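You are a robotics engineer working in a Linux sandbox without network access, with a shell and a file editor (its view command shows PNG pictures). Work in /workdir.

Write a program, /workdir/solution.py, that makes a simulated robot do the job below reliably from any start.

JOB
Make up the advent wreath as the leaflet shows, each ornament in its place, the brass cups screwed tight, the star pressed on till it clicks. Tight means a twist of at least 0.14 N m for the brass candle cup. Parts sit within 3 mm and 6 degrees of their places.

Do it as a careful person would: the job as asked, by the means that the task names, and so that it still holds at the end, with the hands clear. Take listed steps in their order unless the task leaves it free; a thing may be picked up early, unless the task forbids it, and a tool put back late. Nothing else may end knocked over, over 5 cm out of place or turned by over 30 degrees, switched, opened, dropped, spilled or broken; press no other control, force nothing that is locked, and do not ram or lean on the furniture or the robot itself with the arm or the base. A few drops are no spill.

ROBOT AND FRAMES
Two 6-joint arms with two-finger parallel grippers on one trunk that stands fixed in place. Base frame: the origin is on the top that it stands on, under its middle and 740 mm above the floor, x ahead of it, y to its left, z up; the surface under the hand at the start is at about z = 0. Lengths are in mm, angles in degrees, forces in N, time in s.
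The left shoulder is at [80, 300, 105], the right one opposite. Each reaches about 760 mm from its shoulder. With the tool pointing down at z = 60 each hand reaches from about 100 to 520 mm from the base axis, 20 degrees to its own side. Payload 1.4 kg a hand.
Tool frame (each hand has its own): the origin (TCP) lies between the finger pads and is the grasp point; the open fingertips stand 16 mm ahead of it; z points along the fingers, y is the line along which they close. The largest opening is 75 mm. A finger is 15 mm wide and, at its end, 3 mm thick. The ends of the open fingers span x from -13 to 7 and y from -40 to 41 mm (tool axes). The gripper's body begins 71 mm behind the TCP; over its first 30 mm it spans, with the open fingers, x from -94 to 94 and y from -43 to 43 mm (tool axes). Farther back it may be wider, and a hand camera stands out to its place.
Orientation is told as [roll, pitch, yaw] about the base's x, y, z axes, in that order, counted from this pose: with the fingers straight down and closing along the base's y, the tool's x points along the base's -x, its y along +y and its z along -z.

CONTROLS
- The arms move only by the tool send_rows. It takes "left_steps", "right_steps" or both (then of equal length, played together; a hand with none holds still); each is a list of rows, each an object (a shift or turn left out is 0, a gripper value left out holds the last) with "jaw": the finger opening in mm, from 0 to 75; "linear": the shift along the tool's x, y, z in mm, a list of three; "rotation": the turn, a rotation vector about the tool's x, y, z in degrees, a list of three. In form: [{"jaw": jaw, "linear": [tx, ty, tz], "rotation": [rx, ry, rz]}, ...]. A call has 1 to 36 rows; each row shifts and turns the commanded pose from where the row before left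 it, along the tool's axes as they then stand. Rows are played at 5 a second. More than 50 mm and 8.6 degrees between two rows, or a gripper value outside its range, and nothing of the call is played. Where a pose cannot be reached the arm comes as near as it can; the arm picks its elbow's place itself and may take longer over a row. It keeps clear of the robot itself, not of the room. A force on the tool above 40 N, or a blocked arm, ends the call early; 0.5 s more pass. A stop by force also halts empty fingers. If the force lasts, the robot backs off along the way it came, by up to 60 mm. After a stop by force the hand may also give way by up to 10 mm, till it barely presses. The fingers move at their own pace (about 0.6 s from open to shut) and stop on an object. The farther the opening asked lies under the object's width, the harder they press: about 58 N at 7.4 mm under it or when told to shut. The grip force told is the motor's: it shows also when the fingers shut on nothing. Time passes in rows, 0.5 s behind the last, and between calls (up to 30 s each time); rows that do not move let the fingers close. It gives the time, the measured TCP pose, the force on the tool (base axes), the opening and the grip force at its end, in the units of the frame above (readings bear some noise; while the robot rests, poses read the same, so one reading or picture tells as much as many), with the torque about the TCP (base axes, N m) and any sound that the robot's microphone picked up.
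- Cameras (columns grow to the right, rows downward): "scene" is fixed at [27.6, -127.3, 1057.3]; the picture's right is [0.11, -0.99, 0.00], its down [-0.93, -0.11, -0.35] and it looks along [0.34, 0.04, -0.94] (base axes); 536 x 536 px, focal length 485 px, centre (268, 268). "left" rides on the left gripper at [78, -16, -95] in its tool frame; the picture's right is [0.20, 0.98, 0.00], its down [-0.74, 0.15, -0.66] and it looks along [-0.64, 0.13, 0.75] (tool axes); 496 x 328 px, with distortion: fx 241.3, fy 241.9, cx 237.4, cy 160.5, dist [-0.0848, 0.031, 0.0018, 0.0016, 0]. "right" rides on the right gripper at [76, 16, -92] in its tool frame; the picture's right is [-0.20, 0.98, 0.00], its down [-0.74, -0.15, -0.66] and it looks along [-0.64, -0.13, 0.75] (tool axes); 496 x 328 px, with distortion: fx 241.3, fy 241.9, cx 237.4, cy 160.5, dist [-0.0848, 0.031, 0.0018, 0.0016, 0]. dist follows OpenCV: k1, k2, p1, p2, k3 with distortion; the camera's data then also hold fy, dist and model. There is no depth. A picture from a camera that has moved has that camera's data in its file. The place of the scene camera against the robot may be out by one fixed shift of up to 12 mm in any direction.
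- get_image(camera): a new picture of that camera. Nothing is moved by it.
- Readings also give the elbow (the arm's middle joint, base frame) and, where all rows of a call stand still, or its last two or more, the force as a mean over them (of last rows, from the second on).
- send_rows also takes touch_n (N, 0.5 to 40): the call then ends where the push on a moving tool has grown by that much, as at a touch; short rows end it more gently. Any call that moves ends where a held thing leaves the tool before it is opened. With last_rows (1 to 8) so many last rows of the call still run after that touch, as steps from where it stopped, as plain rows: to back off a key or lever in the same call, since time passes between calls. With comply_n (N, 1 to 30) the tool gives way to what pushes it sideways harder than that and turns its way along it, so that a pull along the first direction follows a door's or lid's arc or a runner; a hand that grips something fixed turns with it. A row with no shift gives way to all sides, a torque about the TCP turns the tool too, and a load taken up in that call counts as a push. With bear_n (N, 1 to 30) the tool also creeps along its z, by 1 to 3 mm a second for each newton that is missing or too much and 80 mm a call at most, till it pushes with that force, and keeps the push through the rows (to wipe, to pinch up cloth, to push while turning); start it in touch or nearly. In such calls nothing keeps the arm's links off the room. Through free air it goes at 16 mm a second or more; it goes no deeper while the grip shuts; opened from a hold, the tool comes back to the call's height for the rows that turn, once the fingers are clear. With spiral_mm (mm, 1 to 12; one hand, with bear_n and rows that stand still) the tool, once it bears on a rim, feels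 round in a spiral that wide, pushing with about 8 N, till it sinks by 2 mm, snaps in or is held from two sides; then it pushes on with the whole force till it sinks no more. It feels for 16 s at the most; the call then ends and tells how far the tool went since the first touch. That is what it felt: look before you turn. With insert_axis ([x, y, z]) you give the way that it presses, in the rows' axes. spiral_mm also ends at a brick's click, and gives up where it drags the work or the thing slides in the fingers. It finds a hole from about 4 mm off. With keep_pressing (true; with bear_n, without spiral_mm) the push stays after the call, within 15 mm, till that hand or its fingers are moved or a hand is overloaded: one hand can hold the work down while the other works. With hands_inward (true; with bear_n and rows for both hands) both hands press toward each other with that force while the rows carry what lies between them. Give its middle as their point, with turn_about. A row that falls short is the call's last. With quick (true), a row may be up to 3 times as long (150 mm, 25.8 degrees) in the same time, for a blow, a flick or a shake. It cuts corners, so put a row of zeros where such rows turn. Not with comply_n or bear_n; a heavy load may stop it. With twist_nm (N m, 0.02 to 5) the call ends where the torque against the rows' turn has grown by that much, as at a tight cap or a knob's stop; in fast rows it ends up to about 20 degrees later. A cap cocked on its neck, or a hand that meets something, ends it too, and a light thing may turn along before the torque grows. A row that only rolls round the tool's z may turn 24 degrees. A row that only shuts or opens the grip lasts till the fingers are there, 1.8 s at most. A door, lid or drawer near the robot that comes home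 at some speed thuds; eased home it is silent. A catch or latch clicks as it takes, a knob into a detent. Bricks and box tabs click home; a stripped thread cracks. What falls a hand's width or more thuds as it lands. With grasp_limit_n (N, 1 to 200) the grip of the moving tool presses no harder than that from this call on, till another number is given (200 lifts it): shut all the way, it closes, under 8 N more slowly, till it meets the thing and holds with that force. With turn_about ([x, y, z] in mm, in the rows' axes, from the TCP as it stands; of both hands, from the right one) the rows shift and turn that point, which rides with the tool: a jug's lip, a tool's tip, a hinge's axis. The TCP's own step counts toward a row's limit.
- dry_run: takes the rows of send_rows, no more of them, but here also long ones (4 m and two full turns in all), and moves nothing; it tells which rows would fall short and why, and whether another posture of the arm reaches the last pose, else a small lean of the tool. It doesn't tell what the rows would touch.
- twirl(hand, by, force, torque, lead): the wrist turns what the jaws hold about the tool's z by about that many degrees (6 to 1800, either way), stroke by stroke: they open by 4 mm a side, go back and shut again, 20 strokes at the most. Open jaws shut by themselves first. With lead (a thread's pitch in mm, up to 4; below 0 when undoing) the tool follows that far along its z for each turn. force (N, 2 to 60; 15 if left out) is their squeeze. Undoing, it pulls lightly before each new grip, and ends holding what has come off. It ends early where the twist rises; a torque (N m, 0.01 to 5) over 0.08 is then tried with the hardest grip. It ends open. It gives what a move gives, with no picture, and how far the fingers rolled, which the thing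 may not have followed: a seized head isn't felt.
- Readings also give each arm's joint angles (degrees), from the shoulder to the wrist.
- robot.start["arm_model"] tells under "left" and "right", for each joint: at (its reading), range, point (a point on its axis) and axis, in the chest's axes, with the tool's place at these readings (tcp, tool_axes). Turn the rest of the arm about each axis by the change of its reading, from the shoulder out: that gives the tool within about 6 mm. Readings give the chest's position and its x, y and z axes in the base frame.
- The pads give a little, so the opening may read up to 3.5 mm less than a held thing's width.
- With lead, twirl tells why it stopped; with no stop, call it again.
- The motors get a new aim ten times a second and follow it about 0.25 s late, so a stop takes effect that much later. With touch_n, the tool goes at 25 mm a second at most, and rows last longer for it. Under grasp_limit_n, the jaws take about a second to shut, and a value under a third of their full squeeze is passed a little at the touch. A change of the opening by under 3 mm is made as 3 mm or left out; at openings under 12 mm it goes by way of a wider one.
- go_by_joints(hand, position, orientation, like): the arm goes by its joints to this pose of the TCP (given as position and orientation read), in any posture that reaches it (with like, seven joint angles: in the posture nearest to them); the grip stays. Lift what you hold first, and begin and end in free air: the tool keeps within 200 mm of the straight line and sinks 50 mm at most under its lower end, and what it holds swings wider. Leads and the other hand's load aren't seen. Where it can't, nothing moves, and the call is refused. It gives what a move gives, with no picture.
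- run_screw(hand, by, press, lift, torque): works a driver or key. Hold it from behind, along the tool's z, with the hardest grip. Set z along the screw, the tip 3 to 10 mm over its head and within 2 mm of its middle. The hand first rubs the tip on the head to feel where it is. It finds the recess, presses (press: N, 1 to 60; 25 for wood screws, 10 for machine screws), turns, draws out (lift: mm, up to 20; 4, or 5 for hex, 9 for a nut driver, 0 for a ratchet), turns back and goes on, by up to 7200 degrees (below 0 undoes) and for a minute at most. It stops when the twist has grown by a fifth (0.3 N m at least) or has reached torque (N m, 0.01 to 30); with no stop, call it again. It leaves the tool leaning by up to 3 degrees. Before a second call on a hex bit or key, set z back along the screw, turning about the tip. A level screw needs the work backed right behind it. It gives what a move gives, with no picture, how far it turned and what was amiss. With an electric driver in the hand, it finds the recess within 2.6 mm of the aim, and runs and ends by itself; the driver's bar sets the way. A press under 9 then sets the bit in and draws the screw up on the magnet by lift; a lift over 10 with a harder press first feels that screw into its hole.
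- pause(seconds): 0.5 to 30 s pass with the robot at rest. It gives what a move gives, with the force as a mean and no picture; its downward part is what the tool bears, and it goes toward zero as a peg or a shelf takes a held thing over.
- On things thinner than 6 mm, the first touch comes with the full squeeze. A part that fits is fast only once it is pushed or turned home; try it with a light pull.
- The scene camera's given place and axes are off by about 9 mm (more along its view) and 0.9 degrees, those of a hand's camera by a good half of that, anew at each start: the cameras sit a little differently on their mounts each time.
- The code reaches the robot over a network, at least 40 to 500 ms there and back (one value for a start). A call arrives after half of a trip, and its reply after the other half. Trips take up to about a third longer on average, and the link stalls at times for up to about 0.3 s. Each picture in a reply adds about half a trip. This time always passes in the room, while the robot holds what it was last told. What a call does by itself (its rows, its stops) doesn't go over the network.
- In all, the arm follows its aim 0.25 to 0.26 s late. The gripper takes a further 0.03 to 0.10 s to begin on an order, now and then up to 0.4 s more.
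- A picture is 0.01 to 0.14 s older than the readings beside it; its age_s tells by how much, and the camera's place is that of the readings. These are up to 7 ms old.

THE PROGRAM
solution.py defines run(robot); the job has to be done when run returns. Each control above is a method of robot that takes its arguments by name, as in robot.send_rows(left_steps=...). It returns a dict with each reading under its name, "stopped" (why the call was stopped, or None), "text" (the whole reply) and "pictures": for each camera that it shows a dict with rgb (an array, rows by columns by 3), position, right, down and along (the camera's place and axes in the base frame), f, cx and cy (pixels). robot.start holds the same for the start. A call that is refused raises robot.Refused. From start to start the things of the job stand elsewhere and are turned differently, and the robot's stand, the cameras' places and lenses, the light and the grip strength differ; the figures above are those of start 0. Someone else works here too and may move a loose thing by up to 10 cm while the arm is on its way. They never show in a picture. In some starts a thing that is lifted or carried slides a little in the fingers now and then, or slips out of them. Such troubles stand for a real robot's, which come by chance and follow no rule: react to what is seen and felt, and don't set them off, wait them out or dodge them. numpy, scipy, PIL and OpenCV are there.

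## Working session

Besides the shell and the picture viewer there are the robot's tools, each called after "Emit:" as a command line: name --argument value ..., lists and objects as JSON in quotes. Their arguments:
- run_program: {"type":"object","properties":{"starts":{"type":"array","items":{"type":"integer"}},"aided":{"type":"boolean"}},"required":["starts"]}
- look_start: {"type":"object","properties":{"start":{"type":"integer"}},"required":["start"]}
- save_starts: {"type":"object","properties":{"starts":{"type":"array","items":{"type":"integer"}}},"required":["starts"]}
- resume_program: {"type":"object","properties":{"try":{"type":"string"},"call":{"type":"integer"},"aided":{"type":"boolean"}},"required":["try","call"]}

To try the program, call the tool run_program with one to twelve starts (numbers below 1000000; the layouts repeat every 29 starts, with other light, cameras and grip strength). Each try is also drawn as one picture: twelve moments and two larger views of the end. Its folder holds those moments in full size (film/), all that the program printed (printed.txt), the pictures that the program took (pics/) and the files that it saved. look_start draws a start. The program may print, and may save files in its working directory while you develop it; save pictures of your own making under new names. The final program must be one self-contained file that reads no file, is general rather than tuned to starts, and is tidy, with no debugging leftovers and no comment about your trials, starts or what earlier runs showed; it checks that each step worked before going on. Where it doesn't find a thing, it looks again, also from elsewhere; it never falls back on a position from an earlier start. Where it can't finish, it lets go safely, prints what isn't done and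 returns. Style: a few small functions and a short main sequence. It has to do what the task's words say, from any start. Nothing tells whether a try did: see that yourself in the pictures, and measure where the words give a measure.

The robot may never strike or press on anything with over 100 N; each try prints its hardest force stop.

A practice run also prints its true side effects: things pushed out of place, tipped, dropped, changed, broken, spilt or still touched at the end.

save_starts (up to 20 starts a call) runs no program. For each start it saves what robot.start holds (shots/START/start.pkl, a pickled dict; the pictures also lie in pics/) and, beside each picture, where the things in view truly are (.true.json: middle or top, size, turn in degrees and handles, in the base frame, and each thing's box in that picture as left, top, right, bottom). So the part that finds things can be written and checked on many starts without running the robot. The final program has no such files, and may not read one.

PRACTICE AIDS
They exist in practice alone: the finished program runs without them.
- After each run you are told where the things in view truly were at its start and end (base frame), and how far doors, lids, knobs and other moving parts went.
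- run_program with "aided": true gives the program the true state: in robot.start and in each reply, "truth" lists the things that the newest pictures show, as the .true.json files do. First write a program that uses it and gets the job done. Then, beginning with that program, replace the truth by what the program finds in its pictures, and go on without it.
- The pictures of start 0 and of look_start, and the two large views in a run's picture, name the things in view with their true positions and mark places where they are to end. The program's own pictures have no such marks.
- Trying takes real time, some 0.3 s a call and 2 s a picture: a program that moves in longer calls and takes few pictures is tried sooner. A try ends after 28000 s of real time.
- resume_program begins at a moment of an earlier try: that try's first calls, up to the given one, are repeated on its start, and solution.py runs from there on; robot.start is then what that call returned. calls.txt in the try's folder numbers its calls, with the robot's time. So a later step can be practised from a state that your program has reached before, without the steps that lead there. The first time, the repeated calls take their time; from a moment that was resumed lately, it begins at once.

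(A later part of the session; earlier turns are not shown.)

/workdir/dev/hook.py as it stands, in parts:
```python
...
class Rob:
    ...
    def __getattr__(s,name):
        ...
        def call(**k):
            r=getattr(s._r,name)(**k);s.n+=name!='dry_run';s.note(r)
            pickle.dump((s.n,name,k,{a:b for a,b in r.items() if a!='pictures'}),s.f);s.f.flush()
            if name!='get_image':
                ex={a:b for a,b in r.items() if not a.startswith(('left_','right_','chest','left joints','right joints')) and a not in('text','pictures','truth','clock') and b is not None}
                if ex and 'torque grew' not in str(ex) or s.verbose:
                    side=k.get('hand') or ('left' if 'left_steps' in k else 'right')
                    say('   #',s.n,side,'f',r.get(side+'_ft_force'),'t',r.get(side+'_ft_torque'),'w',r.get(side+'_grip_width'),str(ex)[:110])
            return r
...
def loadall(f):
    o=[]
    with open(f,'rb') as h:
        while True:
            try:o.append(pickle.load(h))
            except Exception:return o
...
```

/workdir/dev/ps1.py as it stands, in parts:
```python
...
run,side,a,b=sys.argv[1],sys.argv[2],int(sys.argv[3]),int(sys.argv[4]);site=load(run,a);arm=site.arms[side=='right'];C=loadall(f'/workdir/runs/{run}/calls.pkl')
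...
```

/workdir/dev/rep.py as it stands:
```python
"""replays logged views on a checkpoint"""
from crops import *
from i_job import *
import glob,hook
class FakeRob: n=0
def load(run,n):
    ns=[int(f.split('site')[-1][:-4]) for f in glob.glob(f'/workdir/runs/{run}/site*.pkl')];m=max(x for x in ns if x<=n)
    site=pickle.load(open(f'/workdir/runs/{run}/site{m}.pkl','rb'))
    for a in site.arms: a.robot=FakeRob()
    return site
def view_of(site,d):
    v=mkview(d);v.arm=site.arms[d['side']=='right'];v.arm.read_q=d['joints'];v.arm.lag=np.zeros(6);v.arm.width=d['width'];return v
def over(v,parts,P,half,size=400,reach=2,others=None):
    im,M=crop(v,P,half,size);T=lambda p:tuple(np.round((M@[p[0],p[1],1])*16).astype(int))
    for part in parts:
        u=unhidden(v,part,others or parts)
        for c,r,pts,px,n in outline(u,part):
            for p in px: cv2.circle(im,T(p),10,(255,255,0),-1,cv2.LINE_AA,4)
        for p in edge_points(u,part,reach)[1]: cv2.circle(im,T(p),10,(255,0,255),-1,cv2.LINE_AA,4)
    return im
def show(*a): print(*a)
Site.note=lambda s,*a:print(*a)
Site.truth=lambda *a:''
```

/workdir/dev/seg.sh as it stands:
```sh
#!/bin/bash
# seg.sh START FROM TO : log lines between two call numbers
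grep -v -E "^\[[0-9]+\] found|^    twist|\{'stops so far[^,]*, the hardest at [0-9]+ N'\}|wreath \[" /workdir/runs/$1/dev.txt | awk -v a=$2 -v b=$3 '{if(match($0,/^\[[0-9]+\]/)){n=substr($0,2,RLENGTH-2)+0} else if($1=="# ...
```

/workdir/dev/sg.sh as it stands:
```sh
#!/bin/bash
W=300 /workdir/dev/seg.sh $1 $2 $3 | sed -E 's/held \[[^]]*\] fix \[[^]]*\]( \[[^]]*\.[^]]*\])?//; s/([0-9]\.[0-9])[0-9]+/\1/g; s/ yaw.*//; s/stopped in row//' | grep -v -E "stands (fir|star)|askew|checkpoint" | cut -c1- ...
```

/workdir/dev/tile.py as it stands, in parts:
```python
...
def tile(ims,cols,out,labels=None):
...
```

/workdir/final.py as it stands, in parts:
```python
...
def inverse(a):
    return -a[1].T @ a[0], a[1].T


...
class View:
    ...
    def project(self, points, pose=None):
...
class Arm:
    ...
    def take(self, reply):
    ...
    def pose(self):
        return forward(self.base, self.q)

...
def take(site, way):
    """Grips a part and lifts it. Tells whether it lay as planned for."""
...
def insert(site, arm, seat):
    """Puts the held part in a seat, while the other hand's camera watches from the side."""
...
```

View /workdir/runs/034_start24/film.png

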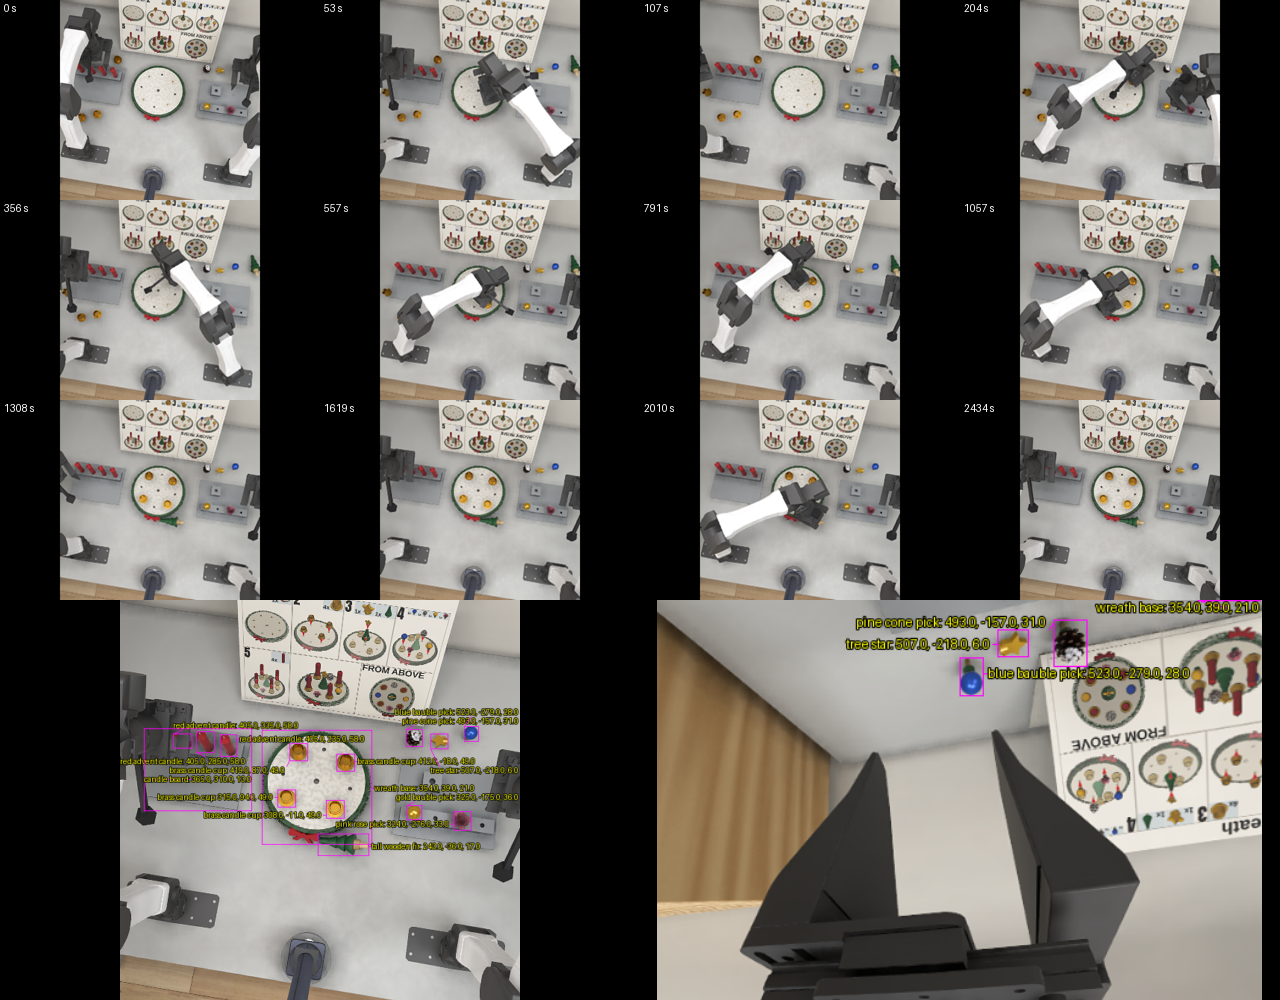

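```bash
cd /workdir; echo == 15; C=150 dev/sg.sh 034_start15 70 84; C=150 dev/sg.sh 034_start15 545 554 | tail -4; echo == 19; C=150 dev/sg.sh 034_start19 338 351;  C=150 dev/sg.sh 034_start19 535 549; echo == 26; C=150 dev/sg.sh 034_start26 355 366; C=150 dev/sg.sh 034_start26 510 518; echo == 10; C=150 dev/sg.sh 034_start10 535 569; echo == 28;  C=150 dev/sg.sh 034_start28 450 466; echo == 58; C=150 dev/sg.sh 034_start58 570 700
```

```text
== 15
[76] take cup left [495.2 462.2 0.9 ] 0 grip 0 spare 19 lean 24
[78] seen [ 0.5 -0.1 0.9] 0 0.9 1.0 | err [-2. 1. 2.] tilt 0 foot 0.0
[80] at [0.2 0.3 1.4] [0.1, 0.8, 2.3]
 # 82 left f [0.4, 1.0, 0.5] w 0.0 {'stopped': ' 4 (left hand): the held thing left the tool; the commanded pose is now the measure
[82] TROUBLE [('cup', 7)] the left arm did not arrive:  4 (left hand): the held thing left the tool; the commanded pose is now the measured one
[546] held [ 0.2 0.0 -0.1] 0.4 True 0.9 32.9 | err [ 0. -2. 1.] tilt 96 foot 30.0
[551] take star right [ 215.5 -102.2 8.3 ] 97 grip 1 spare 12 lean 78
[553] seen [0. 0. 0.] 97 0.0 0.0 | err [ 41. -39. 0.] tilt 97 foot -3.0
[553] TROUBLE [('star', 8)] the star is not where it was
== 19
[341] stands cup 1 [-0.2 -0.4 -2.3 ] tilt 0.7 fix 1.6 like 0.9 | err [-1. -0. 2.] tilt 0 foot 34.0
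[342] take cup left [205.4 335.3 -0. ] 0 grip 0 spare 19 lean 6
[344] seen [0.4 0.8 0.1] 0 1.0 1.0 | err [-2. 2. 0.] tilt 0 foot 0.0
[348] at [-1.0 -1.1 -0.9] [2.1, 0.3, 2.1]
 # 350 left f [0.0, 0.4, -2.8] w 8.2 {'stopped': ' 4 (left hand): the held thing left the tool; the commanded pose is now the measure
[350] TROUBLE [('cup', 3)] the left arm did not arrive:  4 (left hand): the held thing left the tool; the commanded pose is now the measured one
[536] obs [-0.5 -1.3 -1.3] tilt 1.3  [269, 216] like 0.9 | err [-2. 1. -1.] tilt 0 foot 17.0
[543] take star right [ 377.0 -315.1 8.5] 87 grip 3 spare 10 lean -96
[545] seen [-2.5 0.7 -0.5] 84 0.7 0.7 | err [-7. -1. -0.] tilt 85 foot -5.0
[547] at [4.2 0.4 5.0] [-1.5, 1.4, 4.2]
[548] TROUBLE [('star', 8)] the fingers closed to 23.8 mm instead of 33
== 26
[356] stands cup 5 [-0.1 -0.3 -2.6 ] tilt 0.7 fix 1.6 like 0.9 | err [-1. -0. 1.] tilt 0 foot 34.0
[357] take cup left [415.1 467. 0.6] 0 grip 0 spare 20 lean 12
[359] seen [1.5 0.4 0.4] 0 1.0 1.0 | err [-1. 1. 1.] tilt 0 foot 0.0
[363] at [-0.2 -0.3 -0.1] [1.0, 1.2, 0.5]
 # 365 left f [-0.6, 0.3, -0.2] w 0.0 {'stopped': ' 4 (left hand): the held thing left the tool; the commanded pose is now the measure
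[365] TROUBLE [('cup', 1)] the left arm did not arrive:  4 (left hand): the held thing left the tool; the commanded pose is now the measured one
[510] stroke 1455 [1.2 0.2 1.9] 0.3 [-6.1, 3.5, -3.1] True | err [-1. -0. 5.] tilt 0 foot 34.0
[514] stands cup 1 [-0.1 -0.3 -2.4] tilt 0.2 fix 1.1 like 0.9 | err [-2. -1. 2.] tilt 0 foot 34.0
[515] take cup left [414.0 466.2 0.4] 0 grip 0 spare 20 lean 12
[517] seen [ 0. -0. 0.] 0 0.0 0.0 | err [ 37. -49. 0.] tilt 0 foot 0.0
[517] TROUBLE [('cup', 3)] the cup is not where it was
== 10
[536] obs [-1.9 -1.0 7.3] tilt 1.4  [122, 215] like 0.9 | err [-1. 1. -0.] tilt 3 foot 129.0
[539] obs [-3.1 -0.6 16.7] tilt 3.6  [133, 211] like 0.9 | err [-1. 1. -1.] tilt 4 foot 139.0
[542] obs [ 0.3 -0.9 13.2] tilt 0.5  [112, 211] like 0.9 | err [-1. 0. -0.] tilt 1 foot 135.0
[546] obs [-1.1 -0.7 10.6] tilt 0.4  [117, 212] like 0.9 | err [-1. 0. 0.] tilt 1 foot 133.0
[550] obs [ 0.5 -0.6 10.8] tilt 0.8  [114, 210] like 0.9 | err [-1. 1. -1.] tilt 2 foot 133.0
[550] dip
[553] obs [0.2 0.0 3.5] tilt 1.1  [114, 210] like 0.8 | err [-1. 1. -1.] tilt 2 foot 126.0
[557] obs [ 0.4 0.5 -0.7] tilt 1.4  [108, 210] like 0.6 | err [-1. 1. -1.] tilt 2 foot 123.0
[563] press right 12.5 72.1 25.0
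[568] TROUBLE [('star', 8)] the fingers closed to 0.0 mm instead of 7
== 28
[450] seen [0.9 1.4 0.0] 0 1.0 1.0 | err [3. 2. 0.] tilt 0 foot 0.0
[454] at [-0.5 0.3 -0.6 ] [0.3, -0.2, 1.5]
[457] held [-0.3 -0.6 -0.7] 3.0 True 0.9 26.0 | err [2. 2. 0.] tilt 0 foot 29.0
[459] insert cup 3 left [-21. 6. 124. 50. 44. -92.] watched True
[461] obs [-0.9 2.2 25.2] tilt 2.0  [304, 272] like 0.5 | err [-1. 3. -1.] tilt 2 foot 64.0
[465] obs [ 2.0 -0.5 5.0] tilt 0.6  [297, 274] like 0.4 | err [-1. 4. -2.] tilt 2 foot 44.0
[465] TROUBLE [('cup', 3)] the cup is not in the fingers as it should be
== 58
 # 570 right f [0.2, 0.6, 1.3] w 48.3 {'head pan, tilt': [2.4, 53.9]}
[570] at [ 4.6 -0.5 1.6] [0.2, 0.6, 1.3]
 # 571 right f [-0.6, 0.2, 1.4] w 33.0 {'head pan, tilt': [2.4, 53.9]}
 # 572 right f [1.0, -0.3, -2.9] w 33.0 {'head pan, tilt': [2.4, 53.9]}
[573] held [-1.5 -1.5 -0.4 ] 3.8 True 0.9 33.0 | err [-3. -2. 2.] tilt 97 foot 34.0
 # 574 right f [0.6, -0.1, 1.9] w 33.0 {'head pan, tilt': [2.4, 53.9]}
 # 575 left f [-1.1, 3.0, -4.2] w 75.1 {'head pan, tilt': [2.4, 53.9]}
[575] insert star 8 right [ 21. -6. 129. -12. -58. -14.] watched True
[577] obs [-2.4 -0.8 32.9] tilt 0.9  [0, 194] like 0.9 | err [-1. -0. -0.] tilt 2 foot 155.0
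 # 578 right f [-0.5, 0.5, 1.7] w 33.0 {'head pan, tilt': [2.4, 53.9]}
 # 579 right f [-0.1, 1.1, 3.0] w 33.0 {'head pan, tilt': [2.4, 53.9]}
[581] obs [-0.0 0.2 13.5] tilt 0.2  [0, 193] like 0.9 | err [-1. -1. 1.] tilt 2 foot 136.0
[581] dip
 # 582 right f [0.9, 0.7, 1.7] w 33.0 {'head pan, tilt': [2.4, 53.9]}
[584] obs [-0.2 1.0 1.2] tilt 0.2  [36, 191] like 0.9 | err [-0. 1. 0.] tilt 3 foot 123.0
 # 585 right f [-0.4, 0.4, 3.8] w 33.0 {'head pan, tilt': [2.4, 53.9]}
 # 586 right f [-0.4, 0.1, 5.2] w 33.0 {'head pan, tilt': [2.4, 53.9]}
[588] obs [-0.6 -0.1 0.7] tilt 0.6  [36, 191] like 0.9 | err [-1. -0. 1.] tilt 2 foot 123.0
 # 589 right f [0.3, 0.3, 0.6] w 33.0 {'head pan, tilt': [2.4, 53.9]}
 # 590 right f [0.0, 0.3, 2.6] w 44.9 {'head pan, tilt': [2.4, 53.9]}
 # 591 right f [0.0, 0.6, -2.3] w 44.9 {'head pan, tilt': [2.4, 53.9]}
 # 594 left f [2.4, -1.1, 2.3] w 75.1 {'head pan, tilt': [2.4, 53.9]}
[594] press left 13.2 -78.9 29.9
 # 595 right f [0.2, 0.2, -1.5] w 44.9 {'head pan, tilt': [2.4, 53.9]}
 # 596 left f [-3.4, 4.4, -3.2] w 26.9 {'head pan, tilt': [2.4, 53.9]}
 # 598 left f [4.8, -7.4, 4.0] w 26.9 {'head pan, tilt': [2.4, 53.9]}
 # 599 left f [1.0, -2.2, 0.6] w 26.9 {'head pan, tilt': [2.4, 53.9]}
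 # 600 left f [-0.2, 1.2, 0.3] w 7.1 {'head pan, tilt': [2.4, 53.9]}
 # 601 left f [-1.5, -0.8, 0.4] w 7.1 {'head pan, tilt': [2.4, 53.9]}
 # 602 left f [-2.8, 2.1, 5.4] w 7.1 {'head pan, tilt': [2.4, 53.9]}
[602] push 6 [ 1.2 -0.8 2.5] [-2.8, 2.1, 5.4]
 # 603 left f [-2.1, 1.2, 12.1] w 7.1 {'head pan, tilt': [2.4, 53.9]}
[603] push 12 [ 1.6 -0.1 1.8] [-2.1, 1.2, 12.1]
 # 604 left f [-0.2, -0.3, 19.8] w 7.1 {'head pan, tilt': [2.4, 53.9]}
[604] push 18 [0.3 1.0 0.0] [-0.2, -0.3, 19.8]
 # 605 left f [1.2, -0.5, 23.5] w 7.1 {'head pan, tilt': [2.4, 53.9]}
[605] push 24 [-0.7 1.4 -4.0] [1.2, -0.5, 23.5]
 # 606 left f [-1.4, 0.4, 28.4] w 7.1 {'head pan, tilt': [2.4, 53.9]}
[606] push 30 [-0.6 1.6 -7.4] [-1.4, 0.4, 28.4]
 # 607 left f [-3.2, 2.2, 29.8] w 7.1 {'head pan, tilt': [2.4, 53.9]}
[607] push 34 [-0.5 2.0 -8.3] [-3.2, 2.2, 29.8]
 # 608 left f [-3.1, 2.5, -3.6] w 7.1 {'head pan, tilt': [2.4, 53.9]}
 # 609 left f [5.0, -3.4, 4.4] w 7.1 {'head pan, tilt': [2.4, 53.9]}
 # 610 left f [0.5, 1.1, -0.1] w 19.0 {'head pan, tilt': [2.4, 53.9]}
 # 611 left f [-6.3, 3.8, -3.8] w 19.0 {'head pan, tilt': [2.4, 53.9]}
[612] TROUBLE [('star', 8)] the star does not stand in its seat
 # 613 left f [-5.4, 3.3, -3.3] w 19.0 {'head pan, tilt': [2.4, 53.9]}
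 # 614 left f [-3.4, 1.3, -0.2] w 19.0 {'head pan, tilt': [2.4, 53.9]}
 # 615 left f [-0.7, 0.1, 0.2] w 30.9 {'head pan, tilt': [2.4, 53.9]}
 # 616 right f [0.3, 1.1, -0.6] w 44.9 {'head pan, tilt': [2.4, 53.9]}
 # 617 right f [-1.2, 0.1, -1.2] w 44.9 {'head pan, tilt': [2.4, 53.9]}
 # 618 right f [-1.8, 1.1, -2.0] w 56.8 {'head pan, tilt': [2.4, 53.9]}
 # 619 left f [-0.5, -0.2, -0.2] w 30.9 {'head pan, tilt': [2.4, 53.9]}
 # 620 left f [1.9, -1.6, 3.1] w 30.9 {'head pan, tilt': [2.4, 53.9]}
 # 621 left f [-2.9, 2.8, -3.1] w 74.8 {'head pan, tilt': [2.4, 53.9]}
 # 623 left f [1.7, -2.9, 2.3] w 74.8 {'head pan, tilt': [2.4, 53.9]}
 # 625 left f [-2.6, 1.3, -2.3] w 74.8 {'head pan, tilt': [2.4, 53.9]}
 # 627 left f [1.8, -1.4, 2.3] w 74.8 {'head pan, tilt': [2.4, 53.9]}
 # 628 right f [0.2, -1.8, 0.1] w 74.8 {'head pan, tilt': [2.4, 53.9]}
 # 630 right f [2.3, 2.5, 0.5] w 74.8 {'head pan, tilt': [2.4, 53.9]}
 # 632 right f [-3.8, -3.3, -4.7] w 74.8 {'head pan, tilt': [2.4, 53.9]}
 # 634 right f [1.2, 1.4, 0.2] w 74.8 {'head pan, tilt': [2.4, 53.9]}
 # 635 left f [0.8, -1.4, 0.3] w 74.8 {'head pan, tilt': [2.4, 53.9]}
 # 637 left f [0.3, 1.2, 1.1] w 74.8 {'head pan, tilt': [2.4, 53.9]}
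 # 639 left f [0.4, 0.1, 1.6] w 74.8 {'head pan, tilt': [2.4, 53.9]}
 # 641 left f [-1.0, 1.6, -0.9] w 74.8 {'head pan, tilt': [2.4, 53.9]}
 # 643 left f [-2.6, -0.9, -0.8] w 74.8 {'head pan, tilt': [2.4, 53.9]}
 # 645 left f [1.6, -0.8, 2.1] w 74.8 {'head pan, tilt': [2.4, 53.9]}
 # 647 left f [-3.5, 1.5, -1.8] w 74.8 {'head pan, tilt': [2.4, 53.9]}
 # 649 left f [0.9, -1.0, 0.8] w 74.8 {'head pan, tilt': [2.4, 53.9]}
 # 650 right f [2.7, 0.8, 1.9] w 74.8 {'head pan, tilt': [2.4, 53.9]}
 # 652 right f [-4.2, 0.5, -2.6] w 74.8 {'head pan, tilt': [2.4, 53.9]}
 # 654 right f [2.0, 1.1, 1.8] w 74.8 {'head pan, tilt': [2.4, 53.9]}
 # 656 right f [-4.6, -1.0, -2.7] w 74.8 {'head pan, tilt': [2.4, 53.9]}
 # 658 right f [2.8, -2.6, 2.1] w 74.8 {'head pan, tilt': [2.4, 53.9]}
 # 660 right f [1.7, -0.8, 1.4] w 74.8 {'head pan, tilt': [2.4, 53.9]}
 # 662 right f [0.3, 0.9, -1.5] w 74.8 {'head pan, tilt': [2.4, 53.9]}
 # 664 right f [-3.0, -1.5, -3.8] w 74.8 {'head pan, tilt': [2.4, 53.9]}
 # 665 left f [1.2, 0.3, 1.7] w 74.8 {'head pan, tilt': [2.4, 53.9]}
 # 667 left f [1.6, -1.2, 1.2] w 74.8 {'head pan, tilt': [2.4, 53.9]}
 # 669 left f [-0.3, 1.9, -1.9] w 74.8 {'head pan, tilt': [2.4, 53.9]}
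 # 671 left f [-4.5, 0.7, -2.8] w 74.8 {'head pan, tilt': [2.4, 53.9]}
 # 673 left f [2.5, -1.5, 1.6] w 74.8 {'head pan, tilt': [2.4, 53.9]}
 # 675 left f [-2.9, 1.1, -2.0] w 74.8 {'head pan, tilt': [2.4, 53.9]}
 # 677 left f [-3.2, -0.4, -2.0] w 74.8 {'head pan, tilt': [2.4, 53.9]}
 # 679 left f [-0.3, 0.5, -2.4] w 74.8 {'head pan, tilt': [2.4, 53.9]}
 # 680 right f [1.3, -0.9, 1.2] w 74.8 {'head pan, tilt': [2.4, 53.9]}
 # 682 right f [-4.3, 0.7, -4.0] w 74.8 {'head pan, tilt': [2.4, 53.9]}
 # 684 right f [-1.7, -1.2, -2.2] w 74.8 {'head pan, tilt': [2.4, 53.9]}
 # 686 right f [0.7, -0.1, 0.3] w 74.8 {'head pan, tilt': [2.4, 53.9]}
 # 688 right f [0.3, 1.7, 0.8] w 74.8 {'head pan, tilt': [2.4, 53.9]}
 # 690 right f [-2.0, 0.0, -0.9] w 74.8 {'head pan, tilt': [2.4, 53.9]}
 # 692 right f [0.0, 0.8, 0.8] w 74.8 {'head pan, tilt': [2.4, 53.9]}
 # 694 right f [1.6, -0.9, 2.7] w 74.8 {'head pan, tilt': [2.4, 53.9]}
[694] take star right [ 396.7 -139.6 41.2] 91 grip 1 spare 9 lean -54
 # 695 right f [0.6, -0.8, 2.3] w 46.9 {'head pan, tilt': [2.4, 53.9]}
[696] seen [-1.7 2.1 -0.2] 93 0.9 1.0 | err [-3. 2. 2.] tilt 92 foot 31.0
 # 697 right f [0.6, -1.4, 1.9] w 46.9 {'head pan, tilt': [2.4, 53.9]}
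 # 698 right f [-1.0, 2.9, 3.1] w 46.9 {'head pan, tilt': [2.4, 53.9]}
[698] at [-0.1 -2.0 3.0] [-1.0, 2.9, 3.1]
 # 699 right f [-1.2, -0.2, 2.5] w 0.0 {'head pan, tilt': [2.4, 53.9]}
[699] TROUBLE [('star', 8)] the fingers closed to 0.0 mm instead of 33
 # 700 left f [-0.3, -0.1, 0.1] w 74.8 {'head pan, tilt': [2.4, 53.9]}
```

```bash
cd /workdir; sed -i "s/and a not in('text','pictures','truth','clock')/and a not in('text','pictures','truth','clock','head pan, tilt')/" dev/hook.py; cat dev/seg.sh; cat dev/ps1.py; cat dev/ov1.py; cat dev/cr2.py; W=250 dev/seg.sh 034_start10 553 572; W=250 dev/seg.sh 034_start58 586 612 | grep -v "head pan"
```

```text
#!/bin/bash
# seg.sh START FROM TO : log lines between two call numbers
grep -v -E "^\[[0-9]+\] found|^    twist|\{'stops so far[^,]*, the hardest at [0-9]+ N'\}|wreath \[" /workdir/runs/$1/dev.txt | awk -v a=$2 -v b=$3 '{if(match($0,/^\[[0-9]+\]/)){n=substr($0,2,RLENGTH-2)+0} else if($1=="#"){n=$2+0}; if(n>=a&&n<=b)print}' | sed -E 's/ +/ /g; s/ t \[[^]]*\]//' | cut -c1-${W:-175}
"""ps1.py RUN side from to : corrected poses after each call"""
from rep import *
run,side,a,b=sys.argv[1],sys.argv[2],int(sys.argv[3]),int(sys.argv[4]);site=load(run,a);arm=site.arms[side=='right'];C=loadall(f'/workdir/runs/{run}/calls.pkl')
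log={int(l[1:l.index(']')]):l.strip()[l.index(']')+1:][:60] for l in open(f'/workdir/runs/{run}/dev.txt') if l.startswith('[')};p0=None
for n,name,k,r in C:
    if a-8<=n<=b and name=='send_rows' and side+'_steps' in k:
        arm.take(r)
        if n>=a:
            if p0 is None: p0,q0=arm.pose[0].round(),arm.q.round();print(p0,q0)
            print(n,len(k[side+'_steps']),(arm.pose[0]-p0).round(1),(arm.q-q0).round(2),np.round(r[side+'_ft_force']),log.get(n+2,''))
"""ov1.py RUN word kind half n... : crops with the true pose drawn (upright) and the colour masks"""
from rep import *
run,word,kind,half=sys.argv[1:5];ns=[int(x) for x in sys.argv[5:]];ims=[];lab=[];ms=[]
site=load(run,ns[0])
for d in loadall(f'/workdir/runs/{run}/views.pkl'):
    if d['n'] in ns:
        t=min([t for t in d['truth'] if word in t['name']],key=lambda t:norm(np.array(t['centre'])[:2]-d['tool'][0][:2]));v=view_of(site,d)
        c=np.array(t['centre'],float)+site.w0[2];p=Part(kind,(c-hook.MID[kind]*UP,LEVEL))
        im,M=crop(v,c,float(half),300);m=colour_masks(v);mm=np.zeros_like(v.rgb)
        for k,col in dict(cone=(0,0,255),wood=(0,200,200),green=(0,200,0),gold=(0,120,255),pink=(255,0,255),blue=(255,0,0),red=(0,0,160)).items(): mm[m[k]]=col
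        mm=cv2.warpAffine(mm,M,(300,300),flags=cv2.INTER_NEAREST)
        for c_,r,pts,px,n in outline(v,p):
            for q in px: cv2.circle(mm,tuple(np.round((M@[q[0],q[1],1])).astype(int)),1,(255,255,255),-1)
        ims.append(im);ms.append(mm);lab.append(f"{d['n']}{d['side'][0]}")
tile(ims+ms,len(ims),'/workdir/view/a.png',lab*2)
"""cr2.py RUN word from to [half] : crops of a thing in the views between two calls"""
from rep import *
ims=[];lab=[];half=float(sys.argv[5]) if len(sys.argv)>5 else 70
for d in loadall(f'/workdir/runs/{sys.argv[1]}/views.pkl'):
    if int(sys.argv[3])<=d['n']<=int(sys.argv[4]):
        ts=[t for t in d['truth'] if sys.argv[2] in t['name']]
        if ts:
            t=min(ts,key=lambda t:norm(np.array(t['centre'])[:2]-d['tool'][0][:2]));v=mkview(d)
            if v.shows(v.project(np.array(t['centre'],float))): ims.append(crop(v,t['centre'],half,260)[0]);lab.append(f"{d['n']} t{t.get('tilt')}");last=t
print(last);tile(ims[:12],6,'/workdir/view/a.png',lab)
[553] obs [0.2 0.04 3.51] tilt 1.1 held [-0.36 -0.09 0.61] fix [-0.03 -1.76 -0.36] [ 0.62 1.4 -1. ] [114, 210] like 0.81 | err [-1. 1. -1.] tilt 2 foot 126.0 yaw -164.0
[557] obs [ 0.4 0.58 -0.78] tilt 1.4 held [-0.27 -0.12 0.07] fix [-0.46 -1.92 -0.9 ] [ 0.69 1.41 -1.16] [108, 210] like 0.61 | err [-1. 1. -1.] tilt 2 foot 123.0 yaw -164.0
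[562] stands star 8 [ 0.1 -0.41 0.06] tilt 0.4 fix 2.0 like 0.93 | err [-0. 0. 0.] tilt 0 foot 123.0 yaw -164.0
[563] press right 12.508673129895776 72.14717929863417 25.000000000000004
[565] stands star 8 [-0.61 -0.3 0.27] tilt 0.4 fix 1.0 like 0.96 | err [-1. 0. 1.] tilt 0 foot 123.0 yaw -164.0
[568] TROUBLE [('star', 8)] the fingers closed to 0.0 mm instead of 7
[588] obs [-0.62 -0.13 0.76] tilt 0.6 held [ 0.25 0.07 -0.38] fix [ 0.44 -1.08 -0.41] [-0.19 0.61 -0.75] [36, 191] like 0.96 | err [-1. -0. 1.] tilt 2 foot 123.0 yaw 170.0
[593] stands star 8 [-0.11 -0.38 0.48] tilt 1.7 fix 1.6 like 0.96 | err [-1. -1. 1.] tilt 0 foot 123.0 yaw 169.0
[594] press left 13.214399060344038 -78.93109881148392 29.999999999999996
[597] stands star 8 [-0.7 -0.45 0.26] tilt 3.5 fix 1.3 like 0.91 | err [-0. -0. 1.] tilt 0 foot 123.0 yaw 169.0
[602] push 6 [ 1.26 -0.82 2.59] [-2.8, 2.1, 5.4]
[603] push 12 [ 1.65 -0.18 1.84] [-2.1, 1.2, 12.1]
[604] push 18 [0.34 1.01 0.06] [-0.2, -0.3, 19.8]
[605] push 24 [-0.7 1.48 -4.01] [1.2, -0.5, 23.5]
[606] push 30 [-0.63 1.64 -7.46] [-1.4, 0.4, 28.4]
[607] push 34 [-0.5 2.02 -8.37] [-3.2, 2.2, 29.8]
[612] stands star 8 [ 0.55 1.05 -0.38] tilt 0.9 fix 1.1 like 0.24 | err [-12. 102. 102.] tilt 92 foot 31.0 yaw 46.0
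[612] TROUBLE [('star', 8)] the star does not stand in its seat
```

```bash
cd /workdir/dev; cat rep.py; export OMP_NUM_THREADS=1; python - <<'E'
from rep import *
ims=[];lab=[]
for run,ns in (('034_start10',range(560,600)),('034_start58',range(592,613))):
    for d in loadall(f'/workdir/runs/{run}/views.pkl'):
        if d['n'] in ns and len(ims)<(3 if run.endswith('10') else 8):
            ims.append(cv2.cvtColor(d['rgb'],cv2.COLOR_RGB2BGR) if 0 else d['rgb']);lab.append(f"{run[-2:]} {d['n']}{d['side'][0]}")
            print(run,d['n'],[ (t['centre'],t.get('tilt'),t['yaw']) for t in d['truth'] if 'star' in t['name'] or 'fir' in t['name']])
ims=[cv2.resize(i,None,fx=.8,fy=.8) for i in ims]
tile(ims,4,'/workdir/view/a.png',lab)
E
python ps1.py 034_start10 right 563 570; python ps1.py 034_start58 left 596 611
```

```text
"""replays logged views on a checkpoint"""
from crops import *
from i_job import *
import glob,hook
class FakeRob: n=0
def load(run,n):
    ns=[int(f.split('site')[-1][:-4]) for f in glob.glob(f'/workdir/runs/{run}/site*.pkl')];m=max(x for x in ns if x<=n)
    site=pickle.load(open(f'/workdir/runs/{run}/site{m}.pkl','rb'))
    for a in site.arms: a.robot=FakeRob()
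    return site
def view_of(site,d):
    v=mkview(d);v.arm=site.arms[d['side']=='right'];v.arm.read_q=d['joints'];v.arm.lag=np.zeros(6);v.arm.width=d['width'];return v
def over(v,parts,P,half,size=400,reach=2,others=None):
    im,M=crop(v,P,half,size);T=lambda p:tuple(np.round((M@[p[0],p[1],1])*16).astype(int))
    for part in parts:
        u=unhidden(v,part,others or parts)
        for c,r,pts,px,n in outline(u,part):
            for p in px: cv2.circle(im,T(p),10,(255,255,0),-1,cv2.LINE_AA,4)
        for p in edge_points(u,part,reach)[1]: cv2.circle(im,T(p),10,(255,0,255),-1,cv2.LINE_AA,4)
    return im
def show(*a): print(*a)
Site.note=lambda s,*a:print(*a)
Site.truth=lambda *a:''
034_start10 561 [([364.0, 2.0, 73.0], 0, 135.0), ([364.0, 2.0, 141.0], 0, -164.0)]
034_start10 562 [([364.0, 2.0, 73.0], 0, 135.0), ([364.0, 2.0, 141.0], 0, -164.0)]
034_start10 565 [([364.0, 2.0, 73.0], 0, 135.0), ([364.0, 2.0, 141.0], 0, -164.0)]
034_start58 592 [([373.0, -28.0, 73.0], 0, -62.0), ([373.0, -28.0, 141.0], 0, 169.0)]
034_start58 593 [([373.0, -28.0, 73.0], 0, -62.0), ([373.0, -28.0, 141.0], 0, 169.0)]
034_start58 597 [([373.0, -28.0, 73.0], 0, -62.0), ([373.0, -28.0, 141.0], 0, 169.0)]
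034_start58 612 [([373.0, -28.0, 73.0], 0, -62.0), ([385.0, -129.0, 39.0], 92, 46.0)]
[361.  22. 190.] [48. 23. 65. 66. 12. 35.]
564 29 [-0.   0.2  0.2] [ 0.29 -0.45 -0.18  0.28 -0.24  0.29] [0. 0. 2.] 
566 5 [  3.5  -1.2 -27. ] [ 0.29 -1.41  7.48 -6.12  0.78  0.  ] [6. 7. 5.]  TROUBLE [('star', 8)] the fingers closed to 0.0 mm instead 
567 6 [  4.7   1.8 -29.7] [ 0.29 -1.74  8.81 -8.07  0.27 -0.38] [3. 4. 4.] 
568 2 [  2.9   0.6 -33.7] [ 0.22 -1.76  9.56 -8.2  -0.21 -0.72] [ 1.  2. -0.] 
[371. -26. 183.] [-49.  31.  53.  72. -18. -34.]
596 17 [0.2 0.4 0.1] [ 0.03  0.25  0.02  0.11  0.3  -0.45] [-3.  4. -3.] 
598 3 [ -2.    0.1 -24.8] [-0.66 -1.88  9.21 -6.11 -1.79 -4.78] [ 5. -7.  4.] 
599 5 [ -3.5   0.9 -31.5] [-0.66 -2.44 11.52 -7.63 -1.55 -4.78] [ 1. -2.  1.] 
600 2 [ -3.5   0.3 -31.9] [-0.74 -2.6  11.92 -8.05 -1.68 -5.04] [-0.  1.  0.]    push 6 [ 1.26 -0.82  2.59] [-2.8, 2.1, 5.4]
601 12 [  0.9   1.9 -25.5] [ 7.86 -1.46  8.8  -5.18 40.2  78.41] [-2. -1.  0.]    push 12 [ 1.65 -0.18  1.84] [-2.1, 1.2, 12.1]
602 5 [  1.3   2.9 -26.9] [ 7.95 -1.6   9.31 -5.44 40.14 78.7 ] [-3.  2.  5.]    push 18 [0.34 1.01 0.06] [-0.2, -0.3, 19.8]
603 5 [  1.6   3.6 -27.6] [ 7.95 -1.14  8.65 -4.85 39.81 78.3 ] [-2.  1. 12.]    push 24 [-0.7   1.48 -4.01] [1.2, -0.5, 23.5]
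604 5 [  0.3   4.8 -29.4] [ 7.93 -1.8  10.06 -5.61 39.8  78.5 ] [-0. -0. 20.]    push 30 [-0.63  1.64 -7.46] [-1.4, 0.4, 28.4]
605 6 [ -0.7   5.3 -33.5] [ 7.84 -0.87  9.29 -4.56 39.67 78.59] [ 1. -0. 24.]    push 34 [-0.5   2.02 -8.37] [-3.2, 2.2, 29.8]
606 6 [ -0.6   5.4 -36.9] [ 7.84 -0.63  9.64 -4.8  39.59 78.39] [-1.  0. 28.] 
607 7 [ -0.5   5.8 -37.9] [ 7.84 -0.52  9.64 -4.74 39.46 78.39] [-3.  2. 30.] 
608 5 [  0.7   0.9 -24.7] [ 7.84 -1.67  9.05 -5.52 40.49 78.67] [-3.  2. -4.] 
609 1 [  2.1  -0.5 -20.3] [ 7.84 -1.68  8.24 -5.41 40.53 78.67] [ 5. -3.  4.] 
610 2 [  2.3  -0.6 -20.5] [ 7.86 -1.67  8.27 -5.47 40.53 78.67] [ 0.  1. -0.]  TROUBLE [('star', 8)] the star does not stand in its seat
611 4 [ 3.1 -1.2 13.8] [ 7.9   0.9  -3.7   3.02 40.53 78.67] [-6.  4. -4.] 
```

View /workdir/view/a.png

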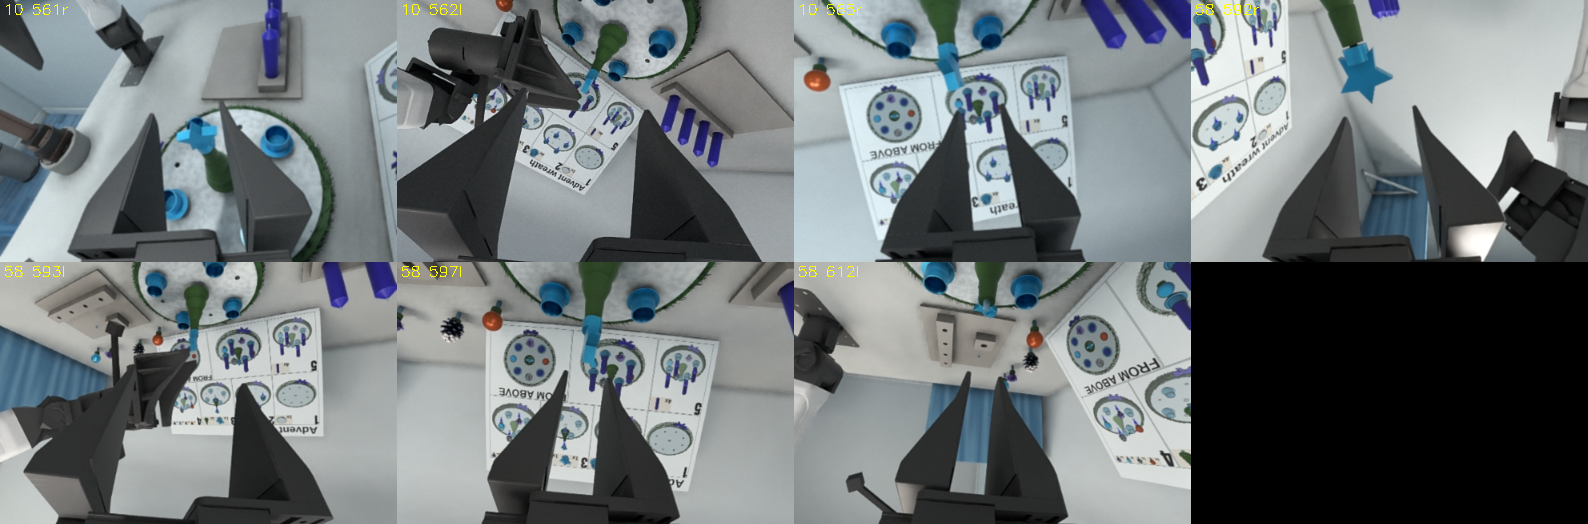

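```bash
cd /workdir; W=200 dev/seg.sh 034_start10 568 680 | head -30; echo; grep -h -E "press (left|right)" runs/03[234]*/dev.txt | awk '{printf "%s %s %.0f %.0f %.0f; ", $1,$3,$4,$5,$6}'; echo; for d in runs/03[0234]*; do n=$(grep -c "press [lr]" $d/dev.txt); [ $n -gt 1 ] && echo $d $n; done; python - <<'E'
import sys;sys.path.insert(0,'/workdir/dev')
from hook import *
for n,name,k,r in loadall('/workdir/runs/034_start10/calls.pkl'):
    if 563<=n<=575: print(n,name,r.get('right_grip_width'),r.get('heard'),[(t['centre'],t.get('tilt'),t['yaw']) for t in r.get('truth',[]) if 'star' in t['name']], r['clock'] if 'clock' in r else '')
E
```

```text
[568] TROUBLE [('star', 8)] the fingers closed to 0.0 mm instead of 7
[594] stands star 8 [-0.51 -0.43 0.12] tilt 0.2 fix 0.1 like 0.97 | err [-1. 0. 1.] tilt 0 foot 123.0 yaw -149.0
[594] askew 54.01782357786345
[594] stands fir 8 [-0.4 -0.32 -1.06] tilt 0.1 fix 0.0 like 0.87 | err [-1. 0. -1.] tilt 0 foot 17.0 yaw 137.0
[624] press right 9.961784472548457 54.018036071177676 29.999999999999996
[626] stands star 8 [-1.29 -0.91 -0.24] tilt 3.8 fix 1.5 like 0.94 | err [-1. 0. 0.] tilt 0 foot 123.0 yaw -149.0
 # 631 right f [0.2, 0.1, 7.5] w 7.1 {'heard': 'snap'}
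[631] push 6 [-0.84 -2.69 -0.65] [0.2, 0.1, 7.5]
[636] stands star 8 [-0.69 -1.59 -0.25] tilt 4.2 fix 0.6 like 0.95 | err [-1. 0. 1.] tilt 0 foot 122.0 yaw -94.0
[636] askew 5.879067530652549
checkpoint 636 clock 1428.6 cpu 86
[637] take blue right [ 461.79 -178.2 0.33] 0 grip 0 spare 14 lean 48
[639] seen [ 1.12 -0.84 -0.52] 0 0.9 0.9 | err [ 3. 0. -0.] tilt 0 foot 0.0 yaw -65.0
[643] at [1.28 0.9 0.76] [-0.6, 0.2, 1.6]
[646] held [-0.14 -2.69 0.65] 3.0 True 0.93 28.9 | err [ 5. -0. 1.] tilt 2 foot 37.0 yaw -65.0
[648] insert blue 2 right [63. 27. 83. 42. 43. 56.] watched True
[650] obs [-5.8 -1.99 47.93] tilt 1.0 held [ 1.19 0.24 -1.66] fix [ 0.39 -1.52 -0.46] [-0.05 1.3 -0.06] [172, 178] like 0.95 | err [-0. -0. -1.] tilt 3 foot 64.0 yaw -62.0
[654] obs [-1.53 -4.36 23.24] tilt 0.4 held [ 0.15 0.11 -0.33] fix [-0.03 -0.46 -0.27] [0.08 1.15 0.12] [224, 149] like 0.92 | err [-1. 0. -0.] tilt 3 foot 39.0 yaw -62.0
[658] obs [-2.51 -3.91 20.71] tilt 0.8 held [-0.25 -0.04 0.33] fix [ 0.94 -1.63 -0.45] [0.26 1.24 0.48] [200, 138] like 0.92 | err [-1. -0. 0.] tilt 3 foot 36.0 yaw -61.0
[662] obs [-1.43 -3.22 20.34] tilt 0.3 held [ 0.17 0.03 -0.16] fix [ 1.47 -2.16 -0.61] [0.34 0.87 0.41] [218, 136] like 0.92 | err [-1. 0. -0.] tilt 2 foot 36.0 yaw -62.0
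[666] obs [ 0.43 -1.84 22.01] tilt 0.7 held [ 0.11 0.01 -0.19] fix [ 0.27 -0.34 -0.31] [0.39 0.71 0.51] [221, 138] like 0.92 | err [-1. -0. -1.] tilt 2 foot 38.0 yaw -61.0
[670] obs [ 0.3 -0.76 21.32] tilt 0.7 held [-0.43 -0.11 0.51] fix [ 1.54 -1.54 -0.51] [0.54 0.64 0.66] [228, 138] like 0.92 | err [-1. 1. -0.] tilt 2 foot 37.0 yaw -61.0
[670] dip
[673] obs [-0.21 -0.56 15.56] tilt 0.9 held [ 0.75 0.15 -0.8 ] fix [ 1.05 -1.3 -0.51] [0.69 0.66 0.71] [215, 133] like 0.93 | err [-1. -0. -0.] tilt 2 foot 31.0 yaw -61.0
[677] obs [ 1.58 -1.5 -0.51] tilt 0.9 held [-0.52 -0.07 0.54] fix [-0.7 -0.32 -0.58] [0.89 0.64 0.9 ] [167, 108] like 0.95 | err [ 1. -1. -1.] tilt 2 foot 16.0 yaw -61.0

[691] left 12 -19 50; [561] left 11 -68 50; [600] right 13 10 15; [468] left 13 -48 15; [489] right 12 59 50; [531] left 13 -12 50; [589] right 13 -16 50; [722] right 12 9 20; [466] left 12 -28 50; [484] left 13 -23 50; [634] right 12 72 50; [615] right 12 -18 30; [609] right 12 70 30; [679] right 11 81 20; [559] left 11 -12 20; [921] left 11 -13 20; [527] left 10 -23 25; [494] left 11 -78 30; [552] right 12 98 20; [546] right 12 -19 20; [706] left 13 -21 25; [512] right 12 60 25; [576] right 12 81 20; [563] right 13 72 25; [624] right 10 54 30; [675] left 13 -13 25; [635] left 14 -33 15; [474] right 13 60 20; [759] right 14 6 30; [629] left 14 8 25; [594] left 13 -79 30; [801] right 14 10 25; [661] left 13 -79 20; [549] right 12 78 20; [519] left 13 -92 30; [580] right 15 2 20; 
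runs/030_start14 3
runs/030_start22 3
runs/030_start8 2
runs/032_start3 2
runs/033_start18 2
runs/034_start10 2
runs/034_start58 2
563 send_rows 45.0 None [([364.0, 2.0, 141.0], 0, -164.0)] 1278.1
564 send_rows 27.5 None [([364.0, 2.0, 141.0], 0, -164.0)] 1284.8
565 get_image None None [([364.0, 2.0, 141.0], 0, -164.0)] 
566 send_rows 27.5 None [([355.0, -3.0, 142.0], 5, -171.0)] 1287.0
567 send_rows 27.5 None [([355.0, -3.0, 142.0], 5, -166.0)] 1288.9
568 send_rows 0.0 None [([364.0, 2.0, 141.0], 0, -149.0)] 1290.5
569 send_rows 0.0 None [([364.0, 2.0, 141.0], 0, -149.0)] 1291.4
570 send_rows 0.0 None [([364.0, 2.0, 141.0], 0, -149.0)] 1292.2
571 send_rows 0.0 None [([364.0, 2.0, 141.0], 0, -149.0)] 1293.3
572 send_rows 0.0 None [([364.0, 2.0, 141.0], 0, -149.0)] 1294.1
573 send_rows 0.0 None [([364.0, 2.0, 141.0], 0, -149.0)] 1295.2
574 send_rows 12.0 None [([364.0, 2.0, 141.0], 0, -149.0)] 1296.4
575 send_rows 12.0 None [([364.0, 2.0, 141.0], 0, -149.0)] 1298.1
```

```bash
cd /workdir/dev; export OMP_NUM_THREADS=1; grep -h learnt ../runs/034_start*/dev.txt; python - <<'E'
from rep import *
run='034_start10'
site=load(run,565);print(site.wreath[0],site.w0)
for d in loadall(f'/workdir/runs/{run}/views.pkl'):
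    if d['n'] in (565,626):
        v=view_of(site,d);t=[t for t in d['truth'] if 'star' in t['name']][0];c=np.array(t['centre'])+site.w0[2]
        print(d['n'],d['tool'][0],'star in tool',put(inverse(d['tool']),c),'px',v.project(c), t.get('box'))
        print(np.round(d['tool'][1],2))
arm=site.arms[1]
for n,name,k,r in loadall(f'/workdir/runs/{run}/calls.pkl'):
    if name=='send_rows' and 'right_steps' in k and 555<n<632:
        arm.take(r)
        if 563<=n<=569 or 625<=n: 
            t=[t for t in r['truth'] if 'star' in t['name']][0];c=np.array(t['centre'])+site.w0[2]
            print(n,arm.pose[0].round(1),put(inverse(arm.pose),c).round(1),arm.width,r['right_ft_force'],r['right_ft_torque'],len(k['right_steps']))
E
```

```text
[44] learnt [359.87  10.16  -3.21] 0.56 20
[44] learnt [366.57  23.26   1.33] 0.62 20
[44] learnt [293.47 103.29  -1.06] 0.69 20
[44] learnt [298.6   43.83   0.31] 0.6 20
[44] learnt [364.51  39.01  -3.68] 0.62 20
[44] learnt [366.47  55.36   1.6 ] 0.58 20
[44] learnt [306.47   9.26   0.07] 0.64 20
[44] learnt [373.04 -26.39   0.46] 0.55 20
[44] learnt [350.04  52.79   4.55] 0.62 20
[44] learnt [345.03 -73.94   0.05] 0.48 20
[44] learnt [347.96 115.     0.56] 0.58 20
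[44] learnt [ 281.95 -106.73    4.32] 0.56 20
[359.87  10.16  34.  ] (array([363.68,   2.39,  21.  ]), -94.0, array([-3.81,  7.76,  0.  ]))
565 [360.95  22.21 190.23] star in tool [ 26.07 -16.74  40.24] px [196.52  85.17] None
[[-0.87 -0.2   0.46]
 [-0.13  0.97  0.18]
 [-0.48  0.1  -0.87]]
626 [353.12   9.59 196.85] star in tool [24.85 -3.88 50.36] px [219.62  75.87] None
[[-0.71 -0.54  0.45]
 [-0.45  0.84  0.29]
 [-0.54  0.   -0.84]]
564 [361.   22.2 190.2] [ 26.1 -16.7  40.2] 27.5 [0.3, 0.1, 1.7] [0.03, 0.03, 0.01] 29
566 [364.5  20.8 163. ] [ 24.  -14.6   9.4] 27.5 [5.7, 7.0, 4.9] [-0.05, 0.09, -0.05] 5
567 [365.7  23.8 160.3] [ 24.2 -17.2   5.5] 27.5 [3.0, 4.5, 3.7] [0.0, 0.0, -0.02] 6
568 [363.9  22.6 156.3] [ 12.5 -13.    9.3] 0.0 [0.8, 1.9, -0.4] [0.03, -0.03, 0.0] 2
625 [353.1   9.6 196.9] [24.9 -3.9 50.4] 29.6 [-0.2, -1.2, 1.8] [-0.02, 0.02, -0.02] 17
627 [354.5   3.5 163.9] [ 4.8  3.  23.7] 29.6 [1.8, 3.4, 2.3] [-0.01, 0.0, -0.02] 5
628 [353.6   4.  156.5] [ 0.5  2.1 17.6] 29.6 [2.8, 3.3, 2.3] [-0.02, -0.01, -0.01] 5
629 [352.7   4.3 154.4] [-1.2 -0.9 16.2] 7.1 [1.1, 1.0, 1.6] [-0.04, 0.06, 0.0] 2
630 [357.7   2.2 154.5] [-1.3 -1.  15.1] 7.1 [-5.0, -1.7, 0.4] [0.01, -0.07, -0.02] 12
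631 [358.4   1.6 152. ] [-1.2 -1.3 14.5] 7.1 [0.2, 0.1, 7.5] [0.09, 0.02, 0.0] 5
```

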